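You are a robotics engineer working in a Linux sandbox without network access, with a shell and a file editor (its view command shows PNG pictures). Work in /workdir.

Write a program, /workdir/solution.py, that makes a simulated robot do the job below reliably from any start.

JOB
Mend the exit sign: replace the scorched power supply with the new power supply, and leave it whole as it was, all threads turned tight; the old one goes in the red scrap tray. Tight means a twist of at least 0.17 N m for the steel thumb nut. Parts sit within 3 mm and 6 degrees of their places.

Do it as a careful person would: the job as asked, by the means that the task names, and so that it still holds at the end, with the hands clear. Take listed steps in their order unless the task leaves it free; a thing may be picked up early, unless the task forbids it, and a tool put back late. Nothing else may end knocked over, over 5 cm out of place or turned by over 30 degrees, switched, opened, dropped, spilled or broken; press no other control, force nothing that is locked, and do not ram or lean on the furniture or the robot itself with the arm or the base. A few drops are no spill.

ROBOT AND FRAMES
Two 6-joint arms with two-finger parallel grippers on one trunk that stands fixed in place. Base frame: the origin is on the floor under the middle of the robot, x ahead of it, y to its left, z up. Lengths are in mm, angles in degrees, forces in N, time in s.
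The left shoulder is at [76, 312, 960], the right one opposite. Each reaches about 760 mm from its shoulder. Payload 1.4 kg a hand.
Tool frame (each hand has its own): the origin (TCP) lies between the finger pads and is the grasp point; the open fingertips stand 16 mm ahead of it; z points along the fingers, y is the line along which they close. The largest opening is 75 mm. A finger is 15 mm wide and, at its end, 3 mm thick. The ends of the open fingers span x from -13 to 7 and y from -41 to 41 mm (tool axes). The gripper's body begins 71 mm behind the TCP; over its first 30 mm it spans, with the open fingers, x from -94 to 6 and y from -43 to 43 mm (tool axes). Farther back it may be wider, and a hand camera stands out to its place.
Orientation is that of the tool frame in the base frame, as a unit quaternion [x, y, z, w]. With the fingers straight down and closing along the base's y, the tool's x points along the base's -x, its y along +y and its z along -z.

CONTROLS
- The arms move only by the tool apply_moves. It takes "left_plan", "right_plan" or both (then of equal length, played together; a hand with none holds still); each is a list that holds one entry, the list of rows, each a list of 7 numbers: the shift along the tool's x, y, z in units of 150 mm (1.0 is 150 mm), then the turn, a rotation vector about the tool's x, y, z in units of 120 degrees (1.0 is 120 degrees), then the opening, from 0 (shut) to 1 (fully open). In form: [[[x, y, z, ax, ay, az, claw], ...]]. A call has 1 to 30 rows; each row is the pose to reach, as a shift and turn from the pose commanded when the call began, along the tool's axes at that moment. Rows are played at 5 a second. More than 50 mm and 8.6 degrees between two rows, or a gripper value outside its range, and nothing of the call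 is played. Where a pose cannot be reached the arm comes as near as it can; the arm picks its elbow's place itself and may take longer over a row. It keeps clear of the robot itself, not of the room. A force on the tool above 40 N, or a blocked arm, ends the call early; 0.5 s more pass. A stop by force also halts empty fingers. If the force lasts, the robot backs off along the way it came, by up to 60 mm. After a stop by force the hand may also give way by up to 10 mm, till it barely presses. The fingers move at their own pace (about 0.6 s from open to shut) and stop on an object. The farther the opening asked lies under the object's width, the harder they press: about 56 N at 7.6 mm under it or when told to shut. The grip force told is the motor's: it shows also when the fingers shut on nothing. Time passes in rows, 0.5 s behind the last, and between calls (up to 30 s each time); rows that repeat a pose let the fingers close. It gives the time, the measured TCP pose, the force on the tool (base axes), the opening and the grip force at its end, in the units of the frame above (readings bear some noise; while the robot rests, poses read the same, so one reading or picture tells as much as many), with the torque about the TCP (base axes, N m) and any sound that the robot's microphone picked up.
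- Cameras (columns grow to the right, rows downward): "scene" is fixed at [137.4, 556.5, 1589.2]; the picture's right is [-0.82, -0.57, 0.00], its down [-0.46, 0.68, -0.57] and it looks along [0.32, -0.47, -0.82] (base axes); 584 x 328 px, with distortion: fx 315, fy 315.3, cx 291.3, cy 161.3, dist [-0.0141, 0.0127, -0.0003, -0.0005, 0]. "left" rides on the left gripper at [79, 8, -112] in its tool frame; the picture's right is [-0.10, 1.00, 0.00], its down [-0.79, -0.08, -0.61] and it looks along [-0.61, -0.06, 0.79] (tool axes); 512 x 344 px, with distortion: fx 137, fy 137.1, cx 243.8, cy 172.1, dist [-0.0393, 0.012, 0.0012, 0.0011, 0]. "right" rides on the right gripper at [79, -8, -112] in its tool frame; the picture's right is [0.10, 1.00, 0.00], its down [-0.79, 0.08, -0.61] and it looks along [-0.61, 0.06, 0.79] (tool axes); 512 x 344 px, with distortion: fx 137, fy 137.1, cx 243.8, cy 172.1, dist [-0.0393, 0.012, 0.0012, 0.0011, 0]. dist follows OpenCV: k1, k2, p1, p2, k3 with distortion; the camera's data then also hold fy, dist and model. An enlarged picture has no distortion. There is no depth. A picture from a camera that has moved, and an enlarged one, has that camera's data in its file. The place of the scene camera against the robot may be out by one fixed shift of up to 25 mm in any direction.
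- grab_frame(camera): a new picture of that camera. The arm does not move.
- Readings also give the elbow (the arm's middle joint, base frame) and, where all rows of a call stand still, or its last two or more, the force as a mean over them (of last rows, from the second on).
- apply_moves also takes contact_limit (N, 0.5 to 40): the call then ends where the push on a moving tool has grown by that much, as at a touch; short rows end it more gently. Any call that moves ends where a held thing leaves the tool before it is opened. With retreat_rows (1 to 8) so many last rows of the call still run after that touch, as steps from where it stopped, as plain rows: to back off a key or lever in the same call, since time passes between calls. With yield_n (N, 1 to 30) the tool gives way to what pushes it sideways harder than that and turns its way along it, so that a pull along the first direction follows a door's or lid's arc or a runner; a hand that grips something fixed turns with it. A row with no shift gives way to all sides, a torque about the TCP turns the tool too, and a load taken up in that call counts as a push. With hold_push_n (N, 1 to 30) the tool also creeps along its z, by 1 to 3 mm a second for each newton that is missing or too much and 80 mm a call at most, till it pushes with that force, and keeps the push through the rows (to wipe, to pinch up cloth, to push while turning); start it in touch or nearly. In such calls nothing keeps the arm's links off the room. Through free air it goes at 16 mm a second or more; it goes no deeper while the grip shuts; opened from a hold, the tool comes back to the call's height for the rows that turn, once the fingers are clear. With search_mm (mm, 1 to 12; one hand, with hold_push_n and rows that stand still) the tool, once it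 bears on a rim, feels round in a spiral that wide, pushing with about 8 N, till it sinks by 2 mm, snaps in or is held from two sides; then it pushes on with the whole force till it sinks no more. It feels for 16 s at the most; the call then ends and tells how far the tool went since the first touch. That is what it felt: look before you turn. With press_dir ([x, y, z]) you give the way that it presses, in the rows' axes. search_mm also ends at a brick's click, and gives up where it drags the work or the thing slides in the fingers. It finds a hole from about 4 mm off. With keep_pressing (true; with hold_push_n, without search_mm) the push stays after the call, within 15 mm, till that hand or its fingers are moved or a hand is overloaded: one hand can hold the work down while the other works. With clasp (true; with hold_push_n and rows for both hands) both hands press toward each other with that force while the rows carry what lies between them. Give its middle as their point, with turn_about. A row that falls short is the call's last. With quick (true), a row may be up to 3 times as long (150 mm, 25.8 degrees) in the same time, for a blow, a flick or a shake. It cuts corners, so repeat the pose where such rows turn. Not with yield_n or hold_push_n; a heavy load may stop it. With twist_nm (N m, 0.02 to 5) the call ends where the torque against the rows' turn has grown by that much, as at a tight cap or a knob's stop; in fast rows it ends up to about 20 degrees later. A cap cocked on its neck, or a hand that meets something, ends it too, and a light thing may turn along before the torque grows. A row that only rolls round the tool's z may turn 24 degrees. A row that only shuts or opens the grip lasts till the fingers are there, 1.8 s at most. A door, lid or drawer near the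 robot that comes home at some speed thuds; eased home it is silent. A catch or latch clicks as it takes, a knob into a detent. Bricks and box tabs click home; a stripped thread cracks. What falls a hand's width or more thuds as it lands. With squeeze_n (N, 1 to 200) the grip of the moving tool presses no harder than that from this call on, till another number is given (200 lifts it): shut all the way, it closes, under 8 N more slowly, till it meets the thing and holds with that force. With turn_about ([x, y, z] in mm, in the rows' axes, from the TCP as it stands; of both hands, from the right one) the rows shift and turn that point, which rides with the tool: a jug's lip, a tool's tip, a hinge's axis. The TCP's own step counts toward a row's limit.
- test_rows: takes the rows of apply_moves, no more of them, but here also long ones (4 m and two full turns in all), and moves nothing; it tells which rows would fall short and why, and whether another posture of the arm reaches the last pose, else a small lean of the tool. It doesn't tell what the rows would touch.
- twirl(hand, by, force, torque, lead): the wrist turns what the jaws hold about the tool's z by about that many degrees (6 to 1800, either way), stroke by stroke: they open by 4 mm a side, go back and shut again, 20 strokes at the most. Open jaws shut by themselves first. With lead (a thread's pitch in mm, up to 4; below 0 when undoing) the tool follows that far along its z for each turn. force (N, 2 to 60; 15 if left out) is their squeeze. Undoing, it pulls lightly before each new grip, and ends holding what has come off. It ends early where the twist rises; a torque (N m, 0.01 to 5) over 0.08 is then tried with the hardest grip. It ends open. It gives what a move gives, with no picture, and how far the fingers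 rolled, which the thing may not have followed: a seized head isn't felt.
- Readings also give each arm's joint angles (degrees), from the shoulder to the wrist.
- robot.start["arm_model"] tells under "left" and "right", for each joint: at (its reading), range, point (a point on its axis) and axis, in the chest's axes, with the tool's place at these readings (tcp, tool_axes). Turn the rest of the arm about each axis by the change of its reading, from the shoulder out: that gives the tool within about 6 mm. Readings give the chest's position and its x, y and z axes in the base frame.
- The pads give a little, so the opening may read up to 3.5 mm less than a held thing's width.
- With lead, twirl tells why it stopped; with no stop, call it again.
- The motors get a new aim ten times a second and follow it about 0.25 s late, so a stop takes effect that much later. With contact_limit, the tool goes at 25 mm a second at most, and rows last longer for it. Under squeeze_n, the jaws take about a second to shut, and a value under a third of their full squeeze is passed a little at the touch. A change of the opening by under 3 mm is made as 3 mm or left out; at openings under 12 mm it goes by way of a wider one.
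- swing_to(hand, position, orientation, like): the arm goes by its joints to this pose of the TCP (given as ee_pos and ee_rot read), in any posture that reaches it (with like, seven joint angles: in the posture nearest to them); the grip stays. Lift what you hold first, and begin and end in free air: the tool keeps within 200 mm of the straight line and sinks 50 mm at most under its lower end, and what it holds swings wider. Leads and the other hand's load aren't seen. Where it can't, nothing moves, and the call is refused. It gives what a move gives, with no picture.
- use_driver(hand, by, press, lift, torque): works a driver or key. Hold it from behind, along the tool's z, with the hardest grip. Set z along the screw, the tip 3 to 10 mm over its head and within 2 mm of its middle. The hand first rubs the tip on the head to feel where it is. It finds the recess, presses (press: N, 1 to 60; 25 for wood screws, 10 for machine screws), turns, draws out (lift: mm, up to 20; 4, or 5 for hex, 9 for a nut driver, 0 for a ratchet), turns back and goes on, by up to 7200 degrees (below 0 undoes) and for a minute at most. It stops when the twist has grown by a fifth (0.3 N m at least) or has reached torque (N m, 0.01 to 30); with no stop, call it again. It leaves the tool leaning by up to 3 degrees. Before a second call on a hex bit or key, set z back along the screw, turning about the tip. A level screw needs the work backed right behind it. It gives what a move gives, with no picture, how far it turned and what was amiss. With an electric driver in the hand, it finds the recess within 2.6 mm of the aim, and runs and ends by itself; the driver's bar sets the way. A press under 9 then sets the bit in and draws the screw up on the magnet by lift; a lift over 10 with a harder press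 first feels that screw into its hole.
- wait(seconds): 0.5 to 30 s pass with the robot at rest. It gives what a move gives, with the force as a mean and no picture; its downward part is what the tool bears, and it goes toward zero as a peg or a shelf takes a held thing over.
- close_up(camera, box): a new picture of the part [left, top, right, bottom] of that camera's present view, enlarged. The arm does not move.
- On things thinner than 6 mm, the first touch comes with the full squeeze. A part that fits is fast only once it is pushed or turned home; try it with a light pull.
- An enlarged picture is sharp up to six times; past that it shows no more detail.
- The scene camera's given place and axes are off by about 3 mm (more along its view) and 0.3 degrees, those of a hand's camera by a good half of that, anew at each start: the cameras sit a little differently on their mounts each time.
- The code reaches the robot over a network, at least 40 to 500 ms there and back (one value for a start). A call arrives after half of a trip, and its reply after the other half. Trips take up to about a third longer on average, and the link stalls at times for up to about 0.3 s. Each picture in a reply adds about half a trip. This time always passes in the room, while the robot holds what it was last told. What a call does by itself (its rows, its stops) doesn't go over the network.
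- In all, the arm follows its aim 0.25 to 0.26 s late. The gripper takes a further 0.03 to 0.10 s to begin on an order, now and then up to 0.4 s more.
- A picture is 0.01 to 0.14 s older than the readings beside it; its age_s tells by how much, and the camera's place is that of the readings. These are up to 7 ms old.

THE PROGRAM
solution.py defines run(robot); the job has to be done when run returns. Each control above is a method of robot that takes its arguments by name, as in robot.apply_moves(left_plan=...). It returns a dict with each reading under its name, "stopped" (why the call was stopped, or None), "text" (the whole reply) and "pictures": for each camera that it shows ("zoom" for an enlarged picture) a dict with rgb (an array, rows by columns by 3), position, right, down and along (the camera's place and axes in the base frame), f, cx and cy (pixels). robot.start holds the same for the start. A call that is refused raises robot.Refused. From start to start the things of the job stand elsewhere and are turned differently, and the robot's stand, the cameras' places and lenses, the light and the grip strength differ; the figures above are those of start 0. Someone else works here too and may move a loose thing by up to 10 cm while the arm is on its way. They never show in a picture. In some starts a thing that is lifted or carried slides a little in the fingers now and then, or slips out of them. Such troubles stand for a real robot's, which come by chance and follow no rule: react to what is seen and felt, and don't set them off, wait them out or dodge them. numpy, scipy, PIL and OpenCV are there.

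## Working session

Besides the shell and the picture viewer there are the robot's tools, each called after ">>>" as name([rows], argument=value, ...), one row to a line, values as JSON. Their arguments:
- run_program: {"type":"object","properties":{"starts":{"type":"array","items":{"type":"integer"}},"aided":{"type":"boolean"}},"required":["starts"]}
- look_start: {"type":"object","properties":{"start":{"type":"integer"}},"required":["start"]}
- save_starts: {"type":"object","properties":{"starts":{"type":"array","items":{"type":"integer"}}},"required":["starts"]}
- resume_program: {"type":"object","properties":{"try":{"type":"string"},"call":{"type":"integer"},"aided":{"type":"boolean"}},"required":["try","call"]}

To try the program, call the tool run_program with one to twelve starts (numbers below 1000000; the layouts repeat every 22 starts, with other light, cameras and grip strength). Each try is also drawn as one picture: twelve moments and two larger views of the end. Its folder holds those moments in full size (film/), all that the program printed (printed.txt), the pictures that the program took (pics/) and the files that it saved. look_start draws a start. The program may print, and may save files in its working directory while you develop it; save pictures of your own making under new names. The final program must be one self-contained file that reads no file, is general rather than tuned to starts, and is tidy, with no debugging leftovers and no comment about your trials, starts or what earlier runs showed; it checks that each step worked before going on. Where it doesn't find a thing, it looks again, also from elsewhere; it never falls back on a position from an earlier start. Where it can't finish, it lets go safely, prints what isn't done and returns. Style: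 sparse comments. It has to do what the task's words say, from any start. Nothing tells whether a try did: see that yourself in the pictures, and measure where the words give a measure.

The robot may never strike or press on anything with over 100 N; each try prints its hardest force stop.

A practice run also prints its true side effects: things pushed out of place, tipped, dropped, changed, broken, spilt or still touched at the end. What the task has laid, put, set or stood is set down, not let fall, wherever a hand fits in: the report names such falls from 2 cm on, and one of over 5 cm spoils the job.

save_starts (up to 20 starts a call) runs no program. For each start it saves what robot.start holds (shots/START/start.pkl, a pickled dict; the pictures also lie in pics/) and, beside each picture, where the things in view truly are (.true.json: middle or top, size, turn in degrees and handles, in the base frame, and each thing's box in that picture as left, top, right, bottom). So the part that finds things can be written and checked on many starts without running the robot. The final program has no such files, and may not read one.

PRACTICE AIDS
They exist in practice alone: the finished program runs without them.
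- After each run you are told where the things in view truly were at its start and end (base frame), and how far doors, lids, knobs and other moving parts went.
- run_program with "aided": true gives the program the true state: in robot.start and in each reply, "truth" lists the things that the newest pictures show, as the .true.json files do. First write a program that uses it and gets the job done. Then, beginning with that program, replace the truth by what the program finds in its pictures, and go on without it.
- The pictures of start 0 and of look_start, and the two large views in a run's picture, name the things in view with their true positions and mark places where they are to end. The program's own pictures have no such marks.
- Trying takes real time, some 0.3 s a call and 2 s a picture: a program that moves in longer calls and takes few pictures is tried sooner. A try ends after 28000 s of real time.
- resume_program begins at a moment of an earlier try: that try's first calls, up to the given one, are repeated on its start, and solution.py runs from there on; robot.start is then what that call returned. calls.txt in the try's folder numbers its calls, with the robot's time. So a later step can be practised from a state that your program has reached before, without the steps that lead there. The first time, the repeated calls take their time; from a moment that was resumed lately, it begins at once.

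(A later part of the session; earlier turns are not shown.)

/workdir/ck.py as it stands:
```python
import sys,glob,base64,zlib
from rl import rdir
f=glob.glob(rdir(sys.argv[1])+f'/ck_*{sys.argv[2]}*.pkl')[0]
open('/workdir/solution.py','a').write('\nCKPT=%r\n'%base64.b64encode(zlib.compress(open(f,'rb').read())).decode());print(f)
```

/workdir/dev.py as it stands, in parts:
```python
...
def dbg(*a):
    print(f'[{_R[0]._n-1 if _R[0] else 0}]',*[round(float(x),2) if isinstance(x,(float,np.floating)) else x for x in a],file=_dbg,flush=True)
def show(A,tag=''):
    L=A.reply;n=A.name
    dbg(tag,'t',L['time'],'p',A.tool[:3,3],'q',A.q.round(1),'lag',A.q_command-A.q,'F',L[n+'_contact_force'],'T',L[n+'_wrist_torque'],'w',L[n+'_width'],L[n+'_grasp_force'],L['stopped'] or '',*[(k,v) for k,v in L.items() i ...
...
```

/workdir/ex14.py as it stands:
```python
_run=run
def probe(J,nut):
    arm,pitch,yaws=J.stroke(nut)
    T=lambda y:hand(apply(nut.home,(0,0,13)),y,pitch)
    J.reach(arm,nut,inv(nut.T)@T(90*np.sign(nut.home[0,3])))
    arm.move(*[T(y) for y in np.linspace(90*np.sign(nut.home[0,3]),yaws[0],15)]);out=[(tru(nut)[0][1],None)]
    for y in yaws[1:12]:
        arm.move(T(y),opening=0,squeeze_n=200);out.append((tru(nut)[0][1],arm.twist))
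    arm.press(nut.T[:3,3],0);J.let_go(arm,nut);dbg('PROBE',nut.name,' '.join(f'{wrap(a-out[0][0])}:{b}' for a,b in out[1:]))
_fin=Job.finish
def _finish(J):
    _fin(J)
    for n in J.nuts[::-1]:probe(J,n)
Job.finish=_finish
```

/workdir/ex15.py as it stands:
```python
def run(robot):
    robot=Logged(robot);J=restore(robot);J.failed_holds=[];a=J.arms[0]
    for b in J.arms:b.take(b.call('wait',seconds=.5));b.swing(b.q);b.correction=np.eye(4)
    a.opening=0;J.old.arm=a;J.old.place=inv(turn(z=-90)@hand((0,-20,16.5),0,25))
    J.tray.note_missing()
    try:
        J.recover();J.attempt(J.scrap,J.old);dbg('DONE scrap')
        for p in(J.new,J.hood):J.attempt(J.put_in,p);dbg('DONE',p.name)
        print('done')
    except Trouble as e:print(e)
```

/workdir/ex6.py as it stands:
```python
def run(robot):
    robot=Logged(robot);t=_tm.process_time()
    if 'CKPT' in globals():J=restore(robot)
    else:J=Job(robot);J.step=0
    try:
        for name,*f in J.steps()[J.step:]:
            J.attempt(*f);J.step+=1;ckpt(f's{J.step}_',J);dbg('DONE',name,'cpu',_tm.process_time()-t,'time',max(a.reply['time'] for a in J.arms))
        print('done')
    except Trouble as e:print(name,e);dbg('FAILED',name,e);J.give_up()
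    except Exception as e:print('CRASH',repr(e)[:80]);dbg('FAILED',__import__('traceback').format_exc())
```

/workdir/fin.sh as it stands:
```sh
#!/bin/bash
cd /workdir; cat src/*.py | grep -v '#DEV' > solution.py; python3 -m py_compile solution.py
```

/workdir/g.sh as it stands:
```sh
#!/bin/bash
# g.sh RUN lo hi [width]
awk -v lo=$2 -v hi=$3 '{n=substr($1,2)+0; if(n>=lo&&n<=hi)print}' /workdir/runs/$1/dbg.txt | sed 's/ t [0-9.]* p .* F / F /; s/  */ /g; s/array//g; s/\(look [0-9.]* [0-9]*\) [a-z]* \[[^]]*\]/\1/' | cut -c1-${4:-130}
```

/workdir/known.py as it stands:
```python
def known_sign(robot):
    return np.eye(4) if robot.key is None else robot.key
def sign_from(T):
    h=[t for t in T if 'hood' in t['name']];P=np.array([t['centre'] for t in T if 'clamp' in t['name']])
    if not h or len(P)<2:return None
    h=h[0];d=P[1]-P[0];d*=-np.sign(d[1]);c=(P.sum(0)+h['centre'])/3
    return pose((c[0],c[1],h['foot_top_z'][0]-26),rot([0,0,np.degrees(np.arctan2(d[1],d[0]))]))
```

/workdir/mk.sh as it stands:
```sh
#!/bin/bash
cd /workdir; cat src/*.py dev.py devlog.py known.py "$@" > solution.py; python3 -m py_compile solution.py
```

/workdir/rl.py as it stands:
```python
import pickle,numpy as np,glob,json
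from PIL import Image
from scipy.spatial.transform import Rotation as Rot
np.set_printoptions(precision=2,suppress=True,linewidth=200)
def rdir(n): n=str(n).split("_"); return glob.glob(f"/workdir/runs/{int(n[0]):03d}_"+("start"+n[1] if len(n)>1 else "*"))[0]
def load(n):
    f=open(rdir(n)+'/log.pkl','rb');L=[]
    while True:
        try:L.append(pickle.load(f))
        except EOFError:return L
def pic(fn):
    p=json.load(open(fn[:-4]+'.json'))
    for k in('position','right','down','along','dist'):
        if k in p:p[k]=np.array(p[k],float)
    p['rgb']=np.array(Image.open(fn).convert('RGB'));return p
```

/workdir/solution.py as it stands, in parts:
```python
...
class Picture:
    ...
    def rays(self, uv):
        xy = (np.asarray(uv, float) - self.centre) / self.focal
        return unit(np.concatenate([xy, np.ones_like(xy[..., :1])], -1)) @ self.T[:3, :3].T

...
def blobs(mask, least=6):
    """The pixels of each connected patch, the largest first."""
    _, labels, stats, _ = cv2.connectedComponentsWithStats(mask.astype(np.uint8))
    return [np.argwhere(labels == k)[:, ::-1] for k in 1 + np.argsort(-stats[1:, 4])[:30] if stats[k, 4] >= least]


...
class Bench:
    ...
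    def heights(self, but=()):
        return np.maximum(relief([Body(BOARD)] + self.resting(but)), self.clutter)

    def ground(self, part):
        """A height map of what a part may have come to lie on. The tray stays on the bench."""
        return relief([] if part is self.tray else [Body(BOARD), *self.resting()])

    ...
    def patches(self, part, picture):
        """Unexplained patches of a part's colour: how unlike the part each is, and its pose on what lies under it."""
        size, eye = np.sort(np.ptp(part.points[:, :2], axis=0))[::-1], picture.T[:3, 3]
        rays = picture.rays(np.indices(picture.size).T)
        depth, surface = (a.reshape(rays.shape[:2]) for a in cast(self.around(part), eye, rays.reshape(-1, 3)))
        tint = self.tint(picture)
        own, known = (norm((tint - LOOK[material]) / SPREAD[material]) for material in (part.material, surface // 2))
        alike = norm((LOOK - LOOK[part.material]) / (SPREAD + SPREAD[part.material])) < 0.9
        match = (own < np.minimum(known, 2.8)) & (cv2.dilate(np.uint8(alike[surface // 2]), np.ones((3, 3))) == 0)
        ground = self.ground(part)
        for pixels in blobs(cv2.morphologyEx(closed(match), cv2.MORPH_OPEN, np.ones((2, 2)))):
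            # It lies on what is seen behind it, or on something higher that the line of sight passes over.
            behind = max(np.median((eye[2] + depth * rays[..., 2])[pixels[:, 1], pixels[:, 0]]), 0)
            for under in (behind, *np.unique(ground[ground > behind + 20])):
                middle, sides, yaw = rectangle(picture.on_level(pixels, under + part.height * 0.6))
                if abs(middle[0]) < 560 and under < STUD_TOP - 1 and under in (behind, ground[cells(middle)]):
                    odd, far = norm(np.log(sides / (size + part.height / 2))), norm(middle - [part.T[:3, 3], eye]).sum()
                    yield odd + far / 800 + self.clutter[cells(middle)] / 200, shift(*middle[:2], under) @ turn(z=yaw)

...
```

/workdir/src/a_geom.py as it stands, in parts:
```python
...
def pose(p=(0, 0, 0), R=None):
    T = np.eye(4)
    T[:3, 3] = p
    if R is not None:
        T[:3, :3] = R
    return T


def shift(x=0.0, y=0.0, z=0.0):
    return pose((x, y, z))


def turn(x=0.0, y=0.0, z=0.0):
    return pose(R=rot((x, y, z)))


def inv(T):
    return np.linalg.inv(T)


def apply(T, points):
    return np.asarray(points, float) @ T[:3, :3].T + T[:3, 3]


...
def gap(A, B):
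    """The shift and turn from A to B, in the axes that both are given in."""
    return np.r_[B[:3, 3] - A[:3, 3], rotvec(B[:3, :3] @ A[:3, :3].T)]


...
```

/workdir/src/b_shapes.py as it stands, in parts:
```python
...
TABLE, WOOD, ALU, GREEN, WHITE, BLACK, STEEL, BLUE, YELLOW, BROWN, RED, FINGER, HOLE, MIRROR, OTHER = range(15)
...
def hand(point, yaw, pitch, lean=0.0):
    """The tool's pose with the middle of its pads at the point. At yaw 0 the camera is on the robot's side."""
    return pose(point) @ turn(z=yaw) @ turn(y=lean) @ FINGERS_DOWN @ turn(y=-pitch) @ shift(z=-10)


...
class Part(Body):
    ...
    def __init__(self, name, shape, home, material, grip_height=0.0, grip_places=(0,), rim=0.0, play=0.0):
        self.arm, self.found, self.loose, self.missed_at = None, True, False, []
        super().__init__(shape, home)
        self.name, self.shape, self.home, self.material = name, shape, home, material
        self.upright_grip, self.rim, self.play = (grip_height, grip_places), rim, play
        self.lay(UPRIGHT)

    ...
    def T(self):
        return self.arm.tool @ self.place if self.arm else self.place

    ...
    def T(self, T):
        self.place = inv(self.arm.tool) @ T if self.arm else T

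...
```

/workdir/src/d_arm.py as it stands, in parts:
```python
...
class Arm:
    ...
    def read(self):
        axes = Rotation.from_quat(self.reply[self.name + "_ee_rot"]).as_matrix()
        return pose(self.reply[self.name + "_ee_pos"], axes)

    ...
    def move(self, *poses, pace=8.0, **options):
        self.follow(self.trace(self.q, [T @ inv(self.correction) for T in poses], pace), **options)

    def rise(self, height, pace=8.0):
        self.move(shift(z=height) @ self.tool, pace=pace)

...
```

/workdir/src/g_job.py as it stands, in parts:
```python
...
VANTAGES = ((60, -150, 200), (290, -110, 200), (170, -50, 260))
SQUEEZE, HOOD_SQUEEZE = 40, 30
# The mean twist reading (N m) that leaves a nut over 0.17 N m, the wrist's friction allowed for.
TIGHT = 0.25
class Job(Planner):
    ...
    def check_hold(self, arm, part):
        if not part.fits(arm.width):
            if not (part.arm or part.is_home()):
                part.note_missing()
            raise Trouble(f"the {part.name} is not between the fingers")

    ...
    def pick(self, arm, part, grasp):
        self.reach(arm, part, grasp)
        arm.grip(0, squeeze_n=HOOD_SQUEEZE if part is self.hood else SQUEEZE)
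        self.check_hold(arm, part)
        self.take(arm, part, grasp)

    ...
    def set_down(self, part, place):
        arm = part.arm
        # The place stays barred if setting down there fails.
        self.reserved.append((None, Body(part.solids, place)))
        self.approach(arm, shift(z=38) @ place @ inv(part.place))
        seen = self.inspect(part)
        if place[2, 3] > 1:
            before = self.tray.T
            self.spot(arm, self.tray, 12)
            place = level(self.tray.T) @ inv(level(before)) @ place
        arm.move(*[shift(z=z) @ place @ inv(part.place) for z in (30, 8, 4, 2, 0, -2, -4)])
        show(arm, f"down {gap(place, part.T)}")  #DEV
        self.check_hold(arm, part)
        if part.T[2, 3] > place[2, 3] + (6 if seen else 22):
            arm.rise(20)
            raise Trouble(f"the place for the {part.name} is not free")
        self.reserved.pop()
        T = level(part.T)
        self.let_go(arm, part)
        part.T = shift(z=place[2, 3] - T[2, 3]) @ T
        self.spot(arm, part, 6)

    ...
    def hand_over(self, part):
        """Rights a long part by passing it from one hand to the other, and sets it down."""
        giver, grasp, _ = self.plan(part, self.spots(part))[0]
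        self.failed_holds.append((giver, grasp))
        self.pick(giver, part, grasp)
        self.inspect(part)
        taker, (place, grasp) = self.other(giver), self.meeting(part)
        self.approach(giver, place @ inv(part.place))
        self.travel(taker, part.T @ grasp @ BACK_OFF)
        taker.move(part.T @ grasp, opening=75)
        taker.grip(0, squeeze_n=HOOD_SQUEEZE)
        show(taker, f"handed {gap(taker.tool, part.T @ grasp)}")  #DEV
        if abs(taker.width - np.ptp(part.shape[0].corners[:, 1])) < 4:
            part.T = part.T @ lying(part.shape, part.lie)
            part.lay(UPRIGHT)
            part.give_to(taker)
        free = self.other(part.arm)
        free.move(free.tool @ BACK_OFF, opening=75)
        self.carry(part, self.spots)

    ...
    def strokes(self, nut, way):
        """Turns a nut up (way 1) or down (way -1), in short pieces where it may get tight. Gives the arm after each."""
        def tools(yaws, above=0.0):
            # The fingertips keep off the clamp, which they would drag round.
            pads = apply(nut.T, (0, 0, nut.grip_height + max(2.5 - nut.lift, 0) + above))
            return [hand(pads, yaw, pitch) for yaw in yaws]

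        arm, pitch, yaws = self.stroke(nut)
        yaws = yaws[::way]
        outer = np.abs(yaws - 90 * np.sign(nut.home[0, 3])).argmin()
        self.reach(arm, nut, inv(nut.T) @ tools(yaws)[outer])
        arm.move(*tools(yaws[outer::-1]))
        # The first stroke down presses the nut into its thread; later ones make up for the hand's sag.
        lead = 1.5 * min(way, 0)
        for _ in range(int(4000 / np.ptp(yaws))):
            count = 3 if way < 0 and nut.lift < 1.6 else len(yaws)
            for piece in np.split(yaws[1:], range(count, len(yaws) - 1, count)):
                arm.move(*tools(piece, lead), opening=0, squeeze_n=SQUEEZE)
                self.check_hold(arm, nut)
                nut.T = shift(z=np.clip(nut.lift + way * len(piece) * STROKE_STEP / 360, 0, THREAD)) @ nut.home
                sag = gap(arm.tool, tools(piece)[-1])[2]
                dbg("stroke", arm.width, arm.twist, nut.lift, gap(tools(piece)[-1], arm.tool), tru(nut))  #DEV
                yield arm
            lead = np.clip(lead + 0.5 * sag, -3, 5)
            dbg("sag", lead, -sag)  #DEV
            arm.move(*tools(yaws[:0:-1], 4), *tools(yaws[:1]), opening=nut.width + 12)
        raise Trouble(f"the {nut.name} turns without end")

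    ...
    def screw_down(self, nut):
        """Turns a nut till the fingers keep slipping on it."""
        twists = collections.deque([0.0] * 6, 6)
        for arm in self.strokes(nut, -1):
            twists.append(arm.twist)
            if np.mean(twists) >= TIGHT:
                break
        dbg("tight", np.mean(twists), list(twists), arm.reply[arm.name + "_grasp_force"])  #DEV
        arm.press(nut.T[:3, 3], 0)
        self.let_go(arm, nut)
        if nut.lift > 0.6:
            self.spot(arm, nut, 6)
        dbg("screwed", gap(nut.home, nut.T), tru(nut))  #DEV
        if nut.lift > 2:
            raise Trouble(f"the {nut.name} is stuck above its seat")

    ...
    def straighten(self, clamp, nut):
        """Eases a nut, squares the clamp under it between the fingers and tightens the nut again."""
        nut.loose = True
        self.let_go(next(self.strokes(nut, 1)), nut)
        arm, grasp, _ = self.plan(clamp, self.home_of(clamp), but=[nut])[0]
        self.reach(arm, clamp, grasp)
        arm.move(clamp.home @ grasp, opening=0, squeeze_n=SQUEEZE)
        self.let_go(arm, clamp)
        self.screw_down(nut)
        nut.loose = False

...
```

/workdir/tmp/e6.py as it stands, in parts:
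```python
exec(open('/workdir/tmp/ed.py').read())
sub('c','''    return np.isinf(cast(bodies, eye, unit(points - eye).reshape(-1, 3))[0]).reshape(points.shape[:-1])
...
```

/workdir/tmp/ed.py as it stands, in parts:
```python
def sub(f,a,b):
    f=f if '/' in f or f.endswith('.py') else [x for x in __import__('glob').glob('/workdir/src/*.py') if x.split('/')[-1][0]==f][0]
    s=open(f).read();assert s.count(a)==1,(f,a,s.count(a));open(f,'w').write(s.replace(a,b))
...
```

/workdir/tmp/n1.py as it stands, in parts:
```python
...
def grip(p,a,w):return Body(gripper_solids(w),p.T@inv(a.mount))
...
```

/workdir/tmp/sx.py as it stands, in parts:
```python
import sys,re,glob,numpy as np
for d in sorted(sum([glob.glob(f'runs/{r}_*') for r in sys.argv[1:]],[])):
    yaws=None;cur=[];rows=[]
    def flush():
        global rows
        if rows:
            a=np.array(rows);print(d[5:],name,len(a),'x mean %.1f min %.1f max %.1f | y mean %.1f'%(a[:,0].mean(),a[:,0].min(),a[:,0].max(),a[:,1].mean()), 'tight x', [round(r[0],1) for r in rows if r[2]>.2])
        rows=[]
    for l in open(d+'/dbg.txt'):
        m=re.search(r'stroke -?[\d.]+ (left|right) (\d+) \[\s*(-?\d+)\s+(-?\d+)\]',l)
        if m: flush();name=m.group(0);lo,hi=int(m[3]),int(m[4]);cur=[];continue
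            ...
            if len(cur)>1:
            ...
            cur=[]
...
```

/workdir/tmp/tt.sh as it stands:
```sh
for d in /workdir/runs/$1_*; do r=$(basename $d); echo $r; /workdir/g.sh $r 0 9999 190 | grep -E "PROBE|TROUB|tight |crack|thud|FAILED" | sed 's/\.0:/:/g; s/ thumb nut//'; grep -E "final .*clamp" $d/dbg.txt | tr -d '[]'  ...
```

View /workdir/tmp/m1.png

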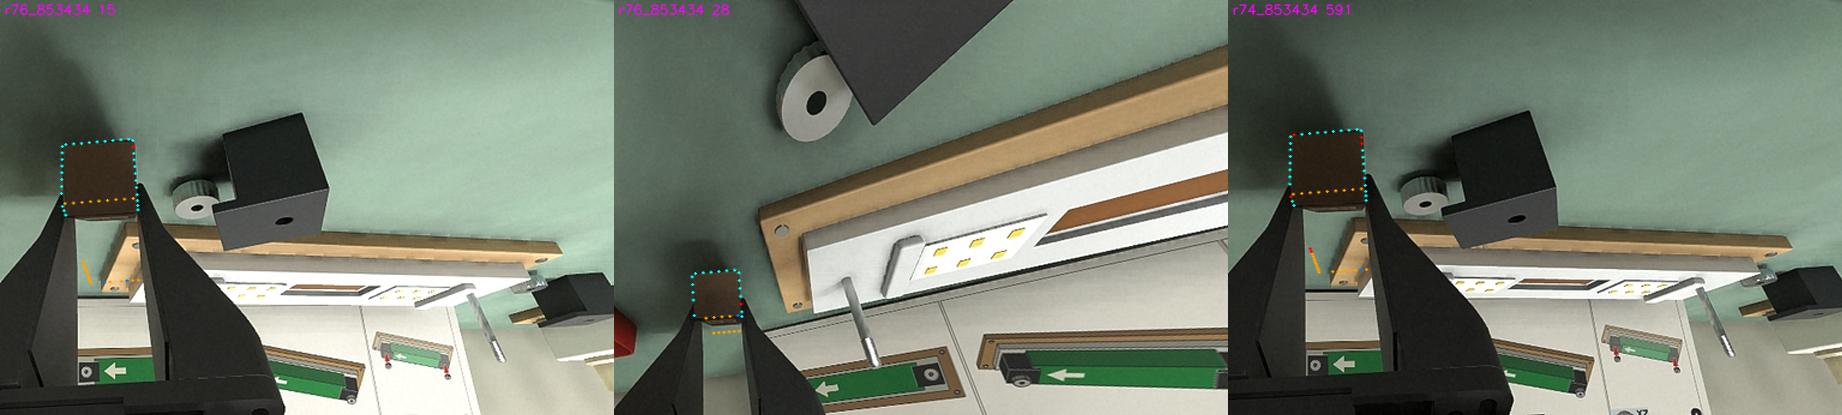

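View /workdir/runs/076_start853434/chart_197_survey.png

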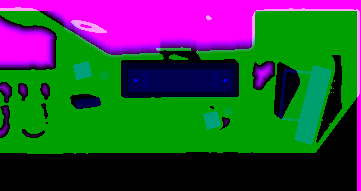

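```bash
cd /workdir && cp -r src old/src_0104l && cat tmp/ed.py && cat > tmp/e1.py <<'E'
exec(open('/workdir/tmp/ed.py').read())
sub('g','SQUEEZE, HOOD_SQUEEZE = 40, 30','SQUEEZE = {STEEL: 40, BLACK: 40, BLUE: 40, GREEN: 30, BROWN: 60}')
sub('g','squeeze_n=HOOD_SQUEEZE if part is self.hood else SQUEEZE)','squeeze_n=SQUEEZE[part.material])')
sub('g','taker.grip(0, squeeze_n=HOOD_SQUEEZE)','taker.grip(0, squeeze_n=SQUEEZE[part.material])')
sub('g','opening=0, squeeze_n=SQUEEZE)\n                self.check_hold','opening=0, squeeze_n=SQUEEZE[STEEL])\n                self.check_hold')
sub('g','arm.move(clamp.home @ grasp, opening=0, squeeze_n=SQUEEZE)','arm.move(clamp.home @ grasp, opening=0, squeeze_n=SQUEEZE[BLACK])')
sub('g','''        show(arm, f"down {gap(place, part.T)}")  #DEV
        self.check_hold(arm, part)
        if part.T[2, 3] > place[2, 3] + (6 if seen else 22):
            arm.rise(20)
''','''        show(arm, f"down {gap(place, part.T)}")  #DEV
        if part.T[2, 3] > place[2, 3] + 6:
            # A part that has swung in the fingers settles level under a light grip.
            arm.move(*[shift(z=z) @ place @ inv(part.place) for z in (0, -4, -6, -8)], pace=4, squeeze_n=8)
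            show(arm, f"eased {gap(place, part.T)}")  #DEV
        self.check_hold(arm, part)
        if part.T[2, 3] > place[2, 3] + (6 if seen else 22):
            arm.move(shift(z=20) @ arm.tool, pace=4, squeeze_n=SQUEEZE[part.material])
''')
sub('g','''            pads = apply(nut.T, (0, 0, nut.grip_height + max(2.5 - nut.lift, 0) + above))
            return [hand(pads, yaw, pitch) for yaw in yaws]
''','''            grasp = hand((0, -2.4, nut.grip_height + max(2.5 - nut.lift, 0) + above), 0, pitch)
            return [pose(nut.T[:3, 3]) @ turn(z=yaw) @ grasp for yaw in yaws]
''')
sub('g','''        twists = collections.deque([0.0] * 6, 6)
        for arm in self.strokes(nut, -1):
            twists.append(arm.twist)
            if np.mean(twists) >= TIGHT:
                break
        dbg("tight", np.mean(twists), list(twists), arm.reply[arm.name + "_grasp_force"])  #DEV
''','''        for arm in self.strokes(nut, -1):
            nut.twists.append(arm.twist)
            if sum(nut.twists[-6:]) >= 6 * TIGHT:
                break
        dbg("tight", np.mean(nut.twists[-6:]), nut.twists[-6:], arm.reply[arm.name + "_grasp_force"])  #DEV
        nut.twists = []
''')
sub('b','self.arm, self.found, self.loose, self.missed_at = None, True, False, []','self.arm, self.found, self.loose, self.missed_at, self.twists = None, True, False, [], []')
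E
python3 tmp/e1.py && ./mk.sh ex15.py && python3 ck.py 74_853434 s6
```

```text
def sub(f,a,b):
    f=f if '/' in f or f.endswith('.py') else [x for x in __import__('glob').glob('/workdir/src/*.py') if x.split('/')[-1][0]==f][0]
    s=open(f).read();assert s.count(a)==1,(f,a,s.count(a));open(f,'w').write(s.replace(a,b))
def between(f,a,b,new):
    f=[x for x in __import__('glob').glob('/workdir/src/*.py') if x.split('/')[-1][0]==f][0]
    s=open(f).read();assert s.count(a)==1,(f,a,s.count(a));i=s.index(a);j=s.index(b,i+1) if b else len(s);open(f,'w').write(s[:i]+new+s[j:])
/workdir/runs/074_start853434/ck_169_s6_.pkl
```

>>> resume_program(try="074_start853434", call=178, aided=true)

```text
start 853434: the program ran to its end; ended at 778 s after 117 calls; force stops 0; side effects: none; picture: runs/077_start853434/film.png
truly, at the start (base frame, mm): green sign hood middle [483.0, 133.0, 783.0], turned -83.0 degrees; black end clamp middle [468.0, 260.0, 786.0], turned -83.0 degrees; black end clamp middle [498.0, 6.0, 786.0], turned 97.0 degrees; new power supply middle [383.0, 400.0, 751.0], turned -77.0 degrees; steel thumb nut middle [467.0, 266.0, 814.0], turned -83.0 degrees; steel thumb nut middle [499.0, 0.0, 814.0], turned -83.0 degrees; scrap tray top [473.0, -147.0, 743.0], turned -111.0 degrees; blue plug lead middle [313.0, 548.0, 742.0]; red scrap tray middle [473.0, -147.0, 754.0], turned -111.0 degrees; blue barrel plug middle [403.0, 526.0, 746.0], turned -83.0 degrees; red plug lead middle [299.0, 663.0, 742.0]; blue barrel plug middle [395.0, 591.0, 746.0], turned -83.0 degrees; red barrel plug middle [389.0, 640.0, 746.0], turned -83.0 degrees; red barrel plug middle [381.0, 706.0, 746.0], turned -83.0 degrees; exit sign leaflet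 middle [616.0, 147.0, 888.0], turned -81.0 degrees
truly, at the end (base frame, mm): green sign hood middle [483.0, 133.0, 783.0], turned -83.0 degrees; black end clamp middle [478.0, 428.0, 760.0], turned -69.0 degrees; black end clamp middle [376.0, -3.0, 760.0], turned -46.0 degrees; steel thumb nut middle [408.0, -22.0, 747.0], turned -72.0 degrees; scorched power supply middle [474.0, -232.0, 755.0], turned -85.0 degrees; scrap tray top [477.0, -233.0, 743.0], turned -86.0 degrees; exit sign leaflet middle [616.0, 147.0, 888.0], turned -81.0 degrees; red scrap tray middle [477.0, -233.0, 754.0], turned -86.0 degrees; blue barrel plug middle [403.0, 526.0, 746.0], turned -83.0 degrees; blue plug lead middle [313.0, 548.0, 742.0]
done
```

```bash
cd /workdir && ./g.sh 077_start853434 0 9999 170 | grep -vE "fit[0-9]+ (look|fingers)|route|arrived|label|tap " | head -50
```

```text
[178] find scrap tray [(0.97, (0, 0, 0), 2, ([360., -49., 0., -0., -0., 86.]))] [([359.9, -47.5, 15.0], -4, 0)]
[179] plan scorched supply 18.35 22 [('left', ([-24., -0., 26.]), 25, ([ 204., -126.]), 105, 15), ('right', ([-13., -0., 26.]), 20, ([360., -49.]), -4, -94)]
[182] fit17 scorched supply 0.84 33 [ 0.79 -1.44 -0.06 -1.71 0.69 -1.48]
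[183] down [ 3.85 2.63 22.89 1.84 -0.28 -0.15] F [-1.5, -0.1, 8.2] T [0.21, -0.18, 0.09] w 23.3 32.9 
[184] eased [ 2.47 1.48 4.42 0.74 -0.36 -0.39] F [-2.6, 4.2, 5.0] T [0.03, 0.03, 0.02] w 23.7 8.6 
[186] fit21 scorched supply 0.98 76 [-1.69 2.96 0.21 0.02 -0.01 1.5 ]
[190] fit23 scorched supply 0.99 89 [ 0.04 -0.16 -0.25 0.03 -0.03 -0.34]
[192] fit25 scorched supply 0.96 102 [-0.05 0.38 -0.07 0.03 -0.04 -0.02]
[192] reach scorched supply [-0.76 2.62 1.55]
[196] fit28 scorched supply 0.68 58 [ 1.01 0.15 -0.69 -0.07 -0.58 -0.07]
[197] fit40 scrap tray 0.85 89 [ 2.29 -1.01 -0.62 -0.03 -0.03 0.41]
[198] down [-0.14 -1.98 -0.51 -0.43 0.18 0.03] F [-0.7, 0.3, 3.8] T [-0.12, 0.11, -0.01] w 23.1 59.4 
[200] fit44 scorched supply 0.67 61 [-0.43 -0.41 -0.39 -0.08 0.02 0.87]
[200] DONE scrap
[200] plan new supply 0.02 22 [('left', ([-3., -0., 26.]), 20, ([0., 0.]), 0, -90)]
[203] fit48 new supply 0.94 153 [ 0.19 -0.45 0.01 0.01 0.09 0.14]
[205] fit50 new supply 0.92 182 [-0.05 0.39 0.1 0.03 0.04 -0.1 ]
[205] reach new supply [0.54 2.39 1.37]
[209] fit52 new supply 0.99 87 [-0.22 -0.06 0.37 0.08 -0.04 -0.26]
[212] fit54 new supply 0.99 91 [-0.35 0.05 0.04 0.03 0.19 -0.11]
[214] fit56 new supply 1.0 87 [ 0.56 -0.05 -0.35 -0.05 -0.08 0.12]
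[214] sunk 4.0 [-0.5 -0.17 -1.4 0.31 0.25 -0.02]
[215] down [ 1.94 -0.06 1.37 -0.07 -0.11 -0.23] F [1.4, -0.5, 4.8] T [0.05, -0.1, -0.07] w 23.3 35.0 
[216] !! apply_moves snap None None
[216] push 10 [-0.19 -1.13 -1.16 -0.31 0.26 -0.2 ] F [-2.4, -0.7, 13.4] T [0.07, -0.38, 0.11] w 23.3 34.3 ('heard', 'snap')
[219] fit58 new supply 1.0 96 [0.14 0.05 0.08 0.02 0.1 0.18]
[219] seated [0.14 0.05 0.08 0.02 0.1 0.18] [([0.0, 0.0, 33.0], 0, 0)]
[219] DONE new supply
[219] plan hood 12.05 22 [('right', ([36., -0., 32.]), 35, ([0., 0.]), 0, 90)]
[222] fit60 hood 0.1 27 [-3.72 -2.71 -0.01 0.02 -0.01 1.45]
[223] fit62 hood 0.08 24 [-1.24 6.45 -0.02 -0. -0.01 3.16]
[223] TROUBLE the hood is not where it was
[232] find hood [(0.97, (0, 0, 0), 72, ([443., -75., 0., -0., -0., -94.]))] [([443.2, -75.5, 18.0], -94, 0)]
[233] plan hood 30.79 22 [('right', ([16., -0., 32.]), 40, ([0., 0.]), 0, 90)]
[235] fit79 hood 0.97 225 [ 1.43 -0.17 0.35 0.15 -0.04 -0.07]
[237] fit81 hood 0.96 163 [ 0.41 -0.48 0.38 -0.15 -0.06 -0.04]
[237] reach hood [-0.49 2.35 2.92]
[239] fit83 hood 0.96 193 [-0.68 0.74 0.35 -0.05 -0.08 0.1 ]
[239] reach hood [-0.63 -0.42 -0.71]
[240] TROUBLE the hood is not between the fingers
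[250] find hood [(0.97, (0, 0, 0), 92, ([445., -75., 0., -0., -0., -93.]))] [([445.3, -74.7, 18.0], -93, 0)]
[251] plan hood 38.07 22 [('right', ([36., -0., 32.]), 35, ([0., 0.]), 0, 90)]
[253] fit100 hood 0.99 197 [ 1.42 -0.61 0.2 -0.02 -0.01 -0.09]
[255] fit102 hood 0.97 195 [ 0.01 0.1 0.26 0.02 -0.03 -0.04]
[255] reach hood [-1.25 2.21 2.78]
[257] fit104 hood 0.99 198 [-0.55 0.69 0.37 0.01 -0.08 0.1 ]
[257] reach hood [-1.72 0.14 -0.75]
[258] TROUBLE the hood is not between the fingers
[268] find hood [(0.97, (0, 0, 0), 113, ([447., -75., 1., -0., -0., -93.]))] [([448.3, -75.1, 18.0], -93, 0)]
[269] plan hood 31.92 8 [('right', ([71., -0., 32.]), 35, ([0., 0.]), 0, 90)]
```

```bash
cd /workdir && ./mk.sh ex6.py ex14.py
```

```text
(no output)
```

>>> run_program(starts=[156382,155,138,146], aided=true)

```text
start 156382: the program ran to its end; ended at 1414 s after 446 calls; force stops 0; side effects: none; picture: runs/078_start156382/film.png
truly, at the start (base frame, mm): green sign hood middle [528.0, 33.0, 793.0], turned -95.0 degrees; black end clamp middle [539.0, 160.0, 795.0], turned -95.0 degrees; black end clamp middle [516.0, -95.0, 795.0], turned 85.0 degrees; new power supply middle [444.0, 377.0, 761.0], turned -14.0 degrees; steel thumb nut middle [539.0, 166.0, 823.0], turned -95.0 degrees; steel thumb nut middle [516.0, -101.0, 823.0], turned -95.0 degrees; scrap tray top [492.0, -290.0, 753.0], turned -64.0 degrees; blue plug lead middle [446.0, 474.0, 752.0]; red plug lead middle [456.0, 589.0, 752.0]; red scrap tray middle [492.0, -290.0, 764.0], turned -64.0 degrees; blue barrel plug middle [530.0, 434.0, 756.0], turned -95.0 degrees; blue barrel plug middle [535.0, 499.0, 756.0], turned -95.0 degrees; red barrel plug middle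 [540.0, 548.0, 756.0], turned -95.0 degrees; red barrel plug middle [545.0, 614.0, 756.0], turned -95.0 degrees; exit sign leaflet middle [672.0, 31.0, 898.0], turned -92.0 degrees
truly, at the end (base frame, mm): green sign hood middle [528.0, 33.0, 793.0], turned -95.0 degrees; black end clamp middle [539.0, 161.0, 795.0], turned -94.0 degrees; black end clamp middle [516.0, -95.0, 795.0], turned 85.0 degrees; new power supply middle [528.0, 33.0, 782.0], turned -95.0 degrees; steel thumb nut middle [539.0, 166.0, 823.0], turned -172.0 degrees; steel thumb nut middle [516.0, -101.0, 823.0], turned -84.0 degrees; scorched power supply middle [489.0, -292.0, 765.0], turned -138.0 degrees; scrap tray top [492.0, -290.0, 753.0], turned -64.0 degrees; exit sign leaflet middle [672.0, 31.0, 898.0], turned -92.0 degrees; blue barrel plug middle [530.0, 434.0, 756.0], turned -95.0 degrees; red scrap tray middle [492.0, -290.0, 764.0], turned -64.0 degrees; blue plug lead middle [446.0, 474.0, 752.0]; blue barrel plug middle [535.0, 499.0, 756.0], turned -95.0 degrees; red barrel plug middle [540.0, 548.0, 756.0], turned -95.0 degrees; red plug lead middle [456.0, 589.0, 752.0]
  ret = umr_sum(arr, axis, dtype, out, keepdims, where=where)
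done

start 155: the program ran to its end; ended at 1362 s after 482 calls; force stops 0; side effects: none; picture: runs/078_start155/film.png
truly, at the start (base frame, mm): green sign hood middle [512.0, 46.0, 777.0], turned -83.0 degrees; black end clamp middle [497.0, 173.0, 780.0], turned -83.0 degrees; black end clamp middle [527.0, -81.0, 780.0], turned 97.0 degrees; new power supply middle [372.0, 361.0, 745.0], turned -148.0 degrees; steel thumb nut middle [496.0, 179.0, 808.0], turned -83.0 degrees; steel thumb nut middle [528.0, -87.0, 808.0], turned -83.0 degrees; scrap tray top [457.0, -273.0, 737.0], turned -62.0 degrees; blue plug lead middle [342.0, 462.0, 736.0]; red plug lead middle [328.0, 576.0, 736.0]; blue barrel plug middle [424.0, 505.0, 740.0], turned -83.0 degrees; blue barrel plug middle [432.0, 439.0, 740.0], turned -83.0 degrees; red barrel plug middle [419.0, 553.0, 740.0], turned -83.0 degrees; red barrel plug middle [411.0, 619.0, 740.0], turned -83.0 degrees; red scrap tray middle [457.0, -273.0, 748.0], turned -62.0 degrees; exit sign leaflet middle [658.0, 46.0, 882.0], turned -82.0 degrees
truly, at the end (base frame, mm): green sign hood middle [512.0, 46.0, 777.0], turned -83.0 degrees; black end clamp middle [497.0, 174.0, 780.0], turned -82.0 degrees; black end clamp middle [527.0, -81.0, 780.0], turned 96.0 degrees; new power supply middle [512.0, 46.0, 766.0], turned -83.0 degrees; steel thumb nut middle [496.0, 179.0, 808.0], turned -45.0 degrees; steel thumb nut middle [528.0, -87.0, 808.0], turned 11.0 degrees; scorched power supply middle [453.0, -273.0, 749.0], turned -121.0 degrees; scrap tray top [457.0, -273.0, 737.0], turned -62.0 degrees; exit sign leaflet middle [658.0, 46.0, 882.0], turned -82.0 degrees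; blue barrel plug middle [432.0, 439.0, 740.0], turned -83.0 degrees; red scrap tray middle [457.0, -273.0, 748.0], turned -62.0 degrees; blue plug lead middle [342.0, 462.0, 736.0]; blue barrel plug middle [424.0, 505.0, 740.0], turned -83.0 degrees; red barrel plug middle [419.0, 553.0, 740.0], turned -83.0 degrees; red plug lead middle [328.0, 576.0, 736.0]
done

start 138: the program ran to its end; ended at 1320 s after 441 calls; force stops 0; side effects: none; picture: runs/078_start138/film.png
truly, at the start (base frame, mm): green sign hood middle [528.0, 33.0, 788.0], turned -95.0 degrees; black end clamp middle [539.0, 160.0, 791.0], turned -95.0 degrees; black end clamp middle [516.0, -95.0, 791.0], turned 85.0 degrees; new power supply middle [444.0, 377.0, 756.0], turned -14.0 degrees; steel thumb nut middle [539.0, 166.0, 819.0], turned -95.0 degrees; steel thumb nut middle [516.0, -101.0, 819.0], turned -95.0 degrees; scrap tray top [492.0, -290.0, 748.0], turned -64.0 degrees; blue plug lead middle [446.0, 474.0, 748.0]; red plug lead middle [456.0, 589.0, 748.0]; red scrap tray middle [492.0, -290.0, 759.0], turned -64.0 degrees; blue barrel plug middle [530.0, 434.0, 751.0], turned -95.0 degrees; blue barrel plug middle [535.0, 499.0, 751.0], turned -95.0 degrees; red barrel plug middle [540.0, 548.0, 751.0], turned -95.0 degrees; red barrel plug middle [545.0, 614.0, 751.0], turned -95.0 degrees; exit sign leaflet middle [672.0, 31.0, 894.0], turned -92.0 degrees
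truly, at the end (base frame, mm): green sign hood middle [528.0, 33.0, 788.0], turned -95.0 degrees; black end clamp middle [538.0, 160.0, 791.0], turned -95.0 degrees; black end clamp middle [516.0, -95.0, 791.0], turned 85.0 degrees; new power supply middle [528.0, 33.0, 778.0], turned -95.0 degrees; steel thumb nut middle [539.0, 166.0, 819.0], turned -171.0 degrees; steel thumb nut middle [516.0, -101.0, 819.0], turned -76.0 degrees; scorched power supply middle [491.0, -290.0, 760.0], turned -139.0 degrees; scrap tray top [492.0, -290.0, 748.0], turned -64.0 degrees; exit sign leaflet middle [672.0, 31.0, 894.0], turned -92.0 degrees; blue barrel plug middle [530.0, 434.0, 751.0], turned -95.0 degrees; red scrap tray middle [492.0, -290.0, 759.0], turned -64.0 degrees; blue plug lead middle [446.0, 474.0, 748.0]; blue barrel plug middle [535.0, 499.0, 751.0], turned -95.0 degrees; red barrel plug middle [540.0, 548.0, 751.0], turned -95.0 degrees; red plug lead middle [456.0, 589.0, 748.0]
done

start 146: the program ran to its end; ended at 1375 s after 471 calls; force stops 0; side effects: none; picture: runs/078_start146/film.png
truly, at the start (base frame, mm): green sign hood middle [513.0, 90.0, 782.0], turned -86.0 degrees; black end clamp middle [505.0, 218.0, 784.0], turned -86.0 degrees; black end clamp middle [522.0, -37.0, 784.0], turned 94.0 degrees; new power supply middle [414.0, 292.0, 750.0], turned 40.0 degrees; steel thumb nut middle [504.0, 224.0, 812.0], turned -86.0 degrees; steel thumb nut middle [522.0, -43.0, 812.0], turned -86.0 degrees; scrap tray top [492.0, -197.0, 742.0], turned -107.0 degrees; blue plug lead middle [364.0, 514.0, 741.0]; red plug lead middle [356.0, 629.0, 741.0]; blue barrel plug middle [453.0, 487.0, 745.0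], turned -86.0 degrees; blue barrel plug middle [448.0, 553.0, 745.0], turned -86.0 degrees; red barrel plug middle [445.0, 601.0, 745.0], turned -86.0 degrees; red scrap tray middle [492.0, -197.0, 753.0], turned -107.0 degrees; red barrel plug middle [441.0, 667.0, 745.0], turned -86.0 degrees; exit sign leaflet middle [659.0, 110.0, 887.0], turned -87.0 degrees
truly, at the end (base frame, mm): green sign hood middle [514.0, 90.0, 782.0], turned -86.0 degrees; black end clamp middle [504.0, 219.0, 784.0], turned -86.0 degrees; black end clamp middle [521.0, -38.0, 784.0], turned 94.0 degrees; new power supply middle [513.0, 90.0, 771.0], turned -86.0 degrees; steel thumb nut middle [504.0, 224.0, 812.0], turned -144.0 degrees; steel thumb nut middle [522.0, -43.0, 812.0], turned 9.0 degrees; scorched power supply middle [488.0, -197.0, 754.0], turned 88.0 degrees; scrap tray top [492.0, -197.0, 742.0], turned -107.0 degrees; exit sign leaflet middle [659.0, 110.0, 887.0], turned -87.0 degrees; blue barrel plug middle [453.0, 487.0, 745.0], turned -86.0 degrees; blue plug lead middle [364.0, 514.0, 741.0]; blue barrel plug middle [448.0, 553.0, 745.0], turned -86.0 degrees; red scrap tray middle [492.0, -197.0, 753.0], turned -107.0 degrees; red barrel plug middle [445.0, 601.0, 745.0], turned -86.0 degrees; red plug lead middle [356.0, 629.0, 741.0]
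done
```

```bash
cd /workdir; bash tmp/tt.sh 078 | cut -c1-200; python3 tmp/sx.py 078 | sed 's/np.float64//g; s/[()]//g'; grep -c eased runs/078*/dbg.txt; grep -n "nan" runs/078_start156382/dbg.txt | head
```

```text
078_start138
[297] tight 0.3 [0.34, 0.37, 0.05, 0.42, 0.14, 0.47] 30.7
[388] tight 0.25 [0.36, 0.38, -0.02, 0.37, 0.05, 0.39] 35.4
[422] PROBE right 0:-0.22 1:-0.15 1:0.07 1:-0.22 6:-0.35 13:-0.23 21:-0.12 29:-0.03 36:-0.07 43:-0.03 50:-0.11
[441] PROBE left 0:0.04 0:-0.14 4:-0.35 11:-0.3 19:-0.21 27:-0.04 34:-0.03 41:-0.06 48:-0.1 55:-0.06 62:-0.05
clamp -0.03 clamp -0.08 dev -3.59 1.87 lead -3.0 1.79
078_start146
[335] tight 0.25 [0.32, 0.13, 0.33, 0.06, 0.35, 0.31] 38.0
[418] tight 0.26 [0.38, 0.32, -0.02, 0.39, -0.01, 0.48] 37.9
[452] PROBE right 0:-0.1 3:-0.3 11:-0.24 18:-0.21 26:-0.12 33:-0.06 40:-0.08 48:-0.04 55:-0.08 62:-0.05 69:-0.03
[471] PROBE left 0:0.1 0:-0.33 6:-0.32 13:-0.27 21:-0.16 29:-0.06 36:-0.05 44:-0.08 50:-0.04 58:-0.04 65:-0.05
clamp 0.05 clamp -0.24 dev -3.05 2.03 lead -3.0 1.84
078_start155
[320] tight 0.28 [0.06, 0.38, 0.43, 0.17, 0.35, 0.3] 39.9
[410] TROUBLE stopped in row 3 (left hand): the held thing left the tool; the commanded pose is now the measured one
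[426] tight 0.26 [0.35, -0.01, 0.54, 0.02, 0.17, 0.48] 31.8
[461] PROBE right 5:-0.35 12:-0.26 20:-0.15 29:-0.04 36:-0.11 44:-0.08 51:-0.06 58:-0.06 65:-0.07 72:-0.05 79:-0.06
[482] PROBE left 0:-0.19 0:-0.03 0:-0.04 2:-0.35 10:-0.34 17:-0.34 24:-0.14 33:-0.05 40:-0.06 47:-0.07 54:-0.06
clamp 1.2 clamp -0.97 dev -5.04 1.97 lead -3.0 5.0
078_start156382
[306] tight 0.27 [0.1, 0.31, 0.44, 0.15, 0.42, 0.23] 38.7
[389] tight 0.28 [0.06, 0.18, 0.41, 0.43, 0.13, 0.45] 34.5
[423] PROBE right 1:-0.27 1:-0.1 1:0.09 1:-0.25 7:-0.37 15:-0.21 22:-0.09 30:-0.04 37:-0.04 44:-0.07 51:-0.06
[446] PROBE left 2:-0.41 9:-0.38 17:-0.13 25:-0.12 32:-0.05 40:-0.05 47:0.02 54:-0.09 61:-0.06 68:-0.07 75:-0.04
clamp 1.12 clamp -0.14 dev -2.12 1.44 lead -3.0 1.06
078_start138 stroke -167.4 right 20 [-35 112] 34 x mean -1.3 min -2.5 max 0.0 | y mean -0.1 tight x [-2.4, -2.4, -2.5, -2.1]
078_start138 stroke -165.62 left 20 [-84  63] 28 x mean -0.5 min -2.5 max 1.6 | y mean 0.1 tight x [0.0, -0.5, 1.5, 1.6]
078_start146 stroke -147.16 right 35 [-49  98] 35 x mean -1.3 min -3.8 max 1.0 | y mean 0.7 tight x [-1.0, -0.2, -3.8, -2.5, -0.0, 1.0]
078_start146 stroke -167.47 left 20 [-112   35] 35 x mean -0.5 min -2.0 max 1.7 | y mean 0.6 tight x [-0.3, 0.1, 1.7, -0.3]
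078_start155 stroke -166.93 right 20 [-49  98] 32 x mean -1.5 min -2.3 max 0.3 | y mean 0.5 tight x [-1.8, -1.1, -0.6, 0.3]
078_start155 stroke -167.27 left 20 [-105   42] 33 x mean -0.1 min -2.2 max 3.7 | y mean 0.6 tight x [0.1, -0.1]
078_start155 stroke -167.27 left 20 [-105   42] 2 x mean -1.5 min -1.6 max -1.4 | y mean 0.6 tight x [-1.6]
078_start156382 stroke -167.27 right 20 [-42 105] 33 x mean -2.0 min -2.8 max -1.4 | y mean -0.4 tight x [-2.0, -1.8, -1.9, -1.4]
078_start156382 stroke -165.37 left 20 [-84  63] 24 x mean -0.9 min -2.5 max 0.2 | y mean 1.9 tight x [-0.5, -1.4, -1.5]
runs/078_start138/dbg.txt:0
runs/078_start146/dbg.txt:0
runs/078_start155/dbg.txt:0
runs/078_start156382/dbg.txt:0
```

```bash
cd /workdir && cat > tmp/e1.py <<'E'
exec(open('/workdir/tmp/ed.py').read())
sub('g','hand((0, -2.4, nut','hand((0, -1.5, nut')
sub('e','''        ground = self.ground(part)
        for pixels in blobs(''','''        ground, heights = self.ground(part), np.clip(eye[2] + depth * rays[..., 2], 0, 1000)
        for pixels in blobs(''')
sub('e','behind = max(np.median((eye[2] + depth * rays[..., 2])[pixels[:, 1], pixels[:, 0]]), 0)','behind = np.median(heights[pixels[:, 1], pixels[:, 0]])')
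E
python3 tmp/e1.py && ./fin.sh && python3 lint.py; grep -nE "dbg|snap\(|show\(|DEV|tru\(|dump_chart|logfit" solution.py; wc -l solution.py; grep -n "collections" solution.py; cp solution.py old/solution_079_final.py; cp -r src old/src_0104m
```

```text
1818 solution.py
2:import collections
853:Guess = collections.namedtuple("Guess", "merit share lie T")
```

>>> run_program(starts=[132482,47004])

```text
start 132482: the simulator could not run this start; take another

start 47004: the simulator could not run this start; take another
```

```bash
cd /workdir; ls -la runs | tail -5; ls runs/079* 2>/dev/null | head; df -h /workdir | tail -1; du -sh runs; echo $((132482%22)) $((47004%22))
```

```text
drwxr-xr-x   4 agent agent  4096 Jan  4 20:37 078_start146
drwxr-xr-x   4 agent agent  4096 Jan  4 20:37 078_start155
drwxr-xr-x   4 agent agent  4096 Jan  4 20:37 078_start156382
drwxr-xr-x   4 agent agent  4096 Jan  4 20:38 079_start132482
drwxr-xr-x   4 agent agent  4096 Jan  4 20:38 079_start47004
runs/079_start132482:
pics
printed.txt
solution.py

runs/079_start47004:
pics
printed.txt
solution.py
/dev/vda        252G  8.3G   73G  11% /
6.8G	runs
20 12
```

>>> run_program(starts=[665299,576809])

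```text
start 665299: the program ran to its end; ended at 1254 s after 467 calls; force stops 0; side effects: none; picture: runs/080_start665299/film.png
truly, at the start (base frame, mm): green sign hood middle [457.0, -200.0, 778.0], turned -129.0 degrees; black end clamp middle [536.0, -99.0, 781.0], turned -129.0 degrees; black end clamp middle [377.0, -300.0, 781.0], turned 51.0 degrees; new power supply middle [394.0, -146.0, 746.0], turned -121.0 degrees; steel thumb nut middle [540.0, -95.0, 809.0], turned -129.0 degrees; steel thumb nut middle [373.0, -304.0, 809.0], turned -129.0 degrees; scrap tray top [211.0, -407.0, 738.0], turned -153.0 degrees; red scrap tray middle [211.0, -407.0, 749.0], turned -153.0 degrees; exit sign leaflet middle [546.0, -321.0, 883.0], turned -127.0 degrees; blue plug lead middle [632.0, 214.0, 737.0]
truly, at the end (base frame, mm): green sign hood middle [457.0, -200.0, 778.0], turned -129.0 degrees; black end clamp middle [536.0, -100.0, 781.0], turned -129.0 degrees; black end clamp middle [376.0, -300.0, 781.0], turned 51.0 degrees; new power supply middle [457.0, -200.0, 767.0], turned -129.0 degrees; steel thumb nut middle [540.0, -95.0, 809.0], turned 104.0 degrees; steel thumb nut middle [373.0, -304.0, 809.0], turned -158.0 degrees; scorched power supply middle [216.0, -415.0, 750.0], turned -123.0 degrees; scrap tray top [211.0, -407.0, 738.0], turned -153.0 degrees; exit sign leaflet middle [546.0, -321.0, 883.0], turned -127.0 degrees; red scrap tray middle [211.0, -407.0, 749.0], turned -153.0 degrees; blue plug lead middle [632.0, 214.0, 737.0]
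The exit sign is mended.

start 576809: the program ran to its end; ended at 1339 s after 451 calls; force stops 0; side effects: none; picture: runs/080_start576809/film.png
truly, at the start (base frame, mm): green sign hood middle [490.0, -260.0, 790.0], turned -131.0 degrees; black end clamp middle [574.0, -163.0, 792.0], turned -131.0 degrees; black end clamp middle [407.0, -357.0, 792.0], turned 49.0 degrees; new power supply middle [403.0, -126.0, 758.0], turned 169.0 degrees; steel thumb nut middle [578.0, -159.0, 820.0], turned -131.0 degrees; steel thumb nut middle [403.0, -362.0, 820.0], turned -131.0 degrees; scrap tray top [224.0, -408.0, 750.0], turned -112.0 degrees; red scrap tray middle [224.0, -408.0, 761.0], turned -112.0 degrees; exit sign leaflet middle [635.0, -309.0, 895.0], turned -129.0 degrees
truly, at the end (base frame, mm): green sign hood middle [490.0, -260.0, 790.0], turned -131.0 degrees; black end clamp middle [573.0, -164.0, 792.0], turned -131.0 degrees; black end clamp middle [406.0, -358.0, 792.0], turned 49.0 degrees; new power supply middle [490.0, -260.0, 779.0], turned -131.0 degrees; steel thumb nut middle [578.0, -159.0, 820.0], turned -116.0 degrees; steel thumb nut middle [403.0, -362.0, 820.0], turned -149.0 degrees; scorched power supply middle [221.0, -407.0, 762.0], turned -127.0 degrees; scrap tray top [224.0, -407.0, 750.0], turned -112.0 degrees; red scrap tray middle [224.0, -407.0, 761.0], turned -112.0 degrees; exit sign leaflet middle [635.0, -309.0, 895.0], turned -129.0 degrees
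The exit sign is mended.
```

```bash
cd /workdir; for d in runs/079_*; do echo $d; cat $d/printed.txt | head; ls $d/pics | wc -l; ls -la --time-style=full-iso $d/pics | tail -2; done; ls runs/080_start665299/pics | wc -l
```

```text
runs/079_start132482
188
-rw-r--r-- 1 agent agent    194 1970-01-01 00:00:00.000000000 +0000 395_zoom.json
-rw-r--r-- 1 agent agent 265701 1970-01-01 00:00:00.000000000 +0000 395_zoom.png
runs/079_start47004
180
-rw-r--r-- 1 agent agent    195 1970-01-01 00:00:00.000000000 +0000 395_zoom.json
-rw-r--r-- 1 agent agent 225344 1970-01-01 00:00:00.000000000 +0000 395_zoom.png
216
```

```bash
cd /workdir && python3 - <<'E'
import glob,cv2,numpy as np
rows=[]
for d in sorted(glob.glob('runs/079_*')):
    Z=sorted(glob.glob(d+'/pics/*zoom.png'));print([z.split('/')[-1][:3] for z in Z[-8:]])
    rows.append(np.hstack([cv2.resize(cv2.imread(z),(480,322)) for z in Z[-3:]]))
cv2.imwrite('tmp/m1.png',np.vstack(rows))
E
```

```text
['370', '378', '380', '384', '388', '391', '393', '395']
['379', '381', '383', '385', '387', '390', '393', '395']
```

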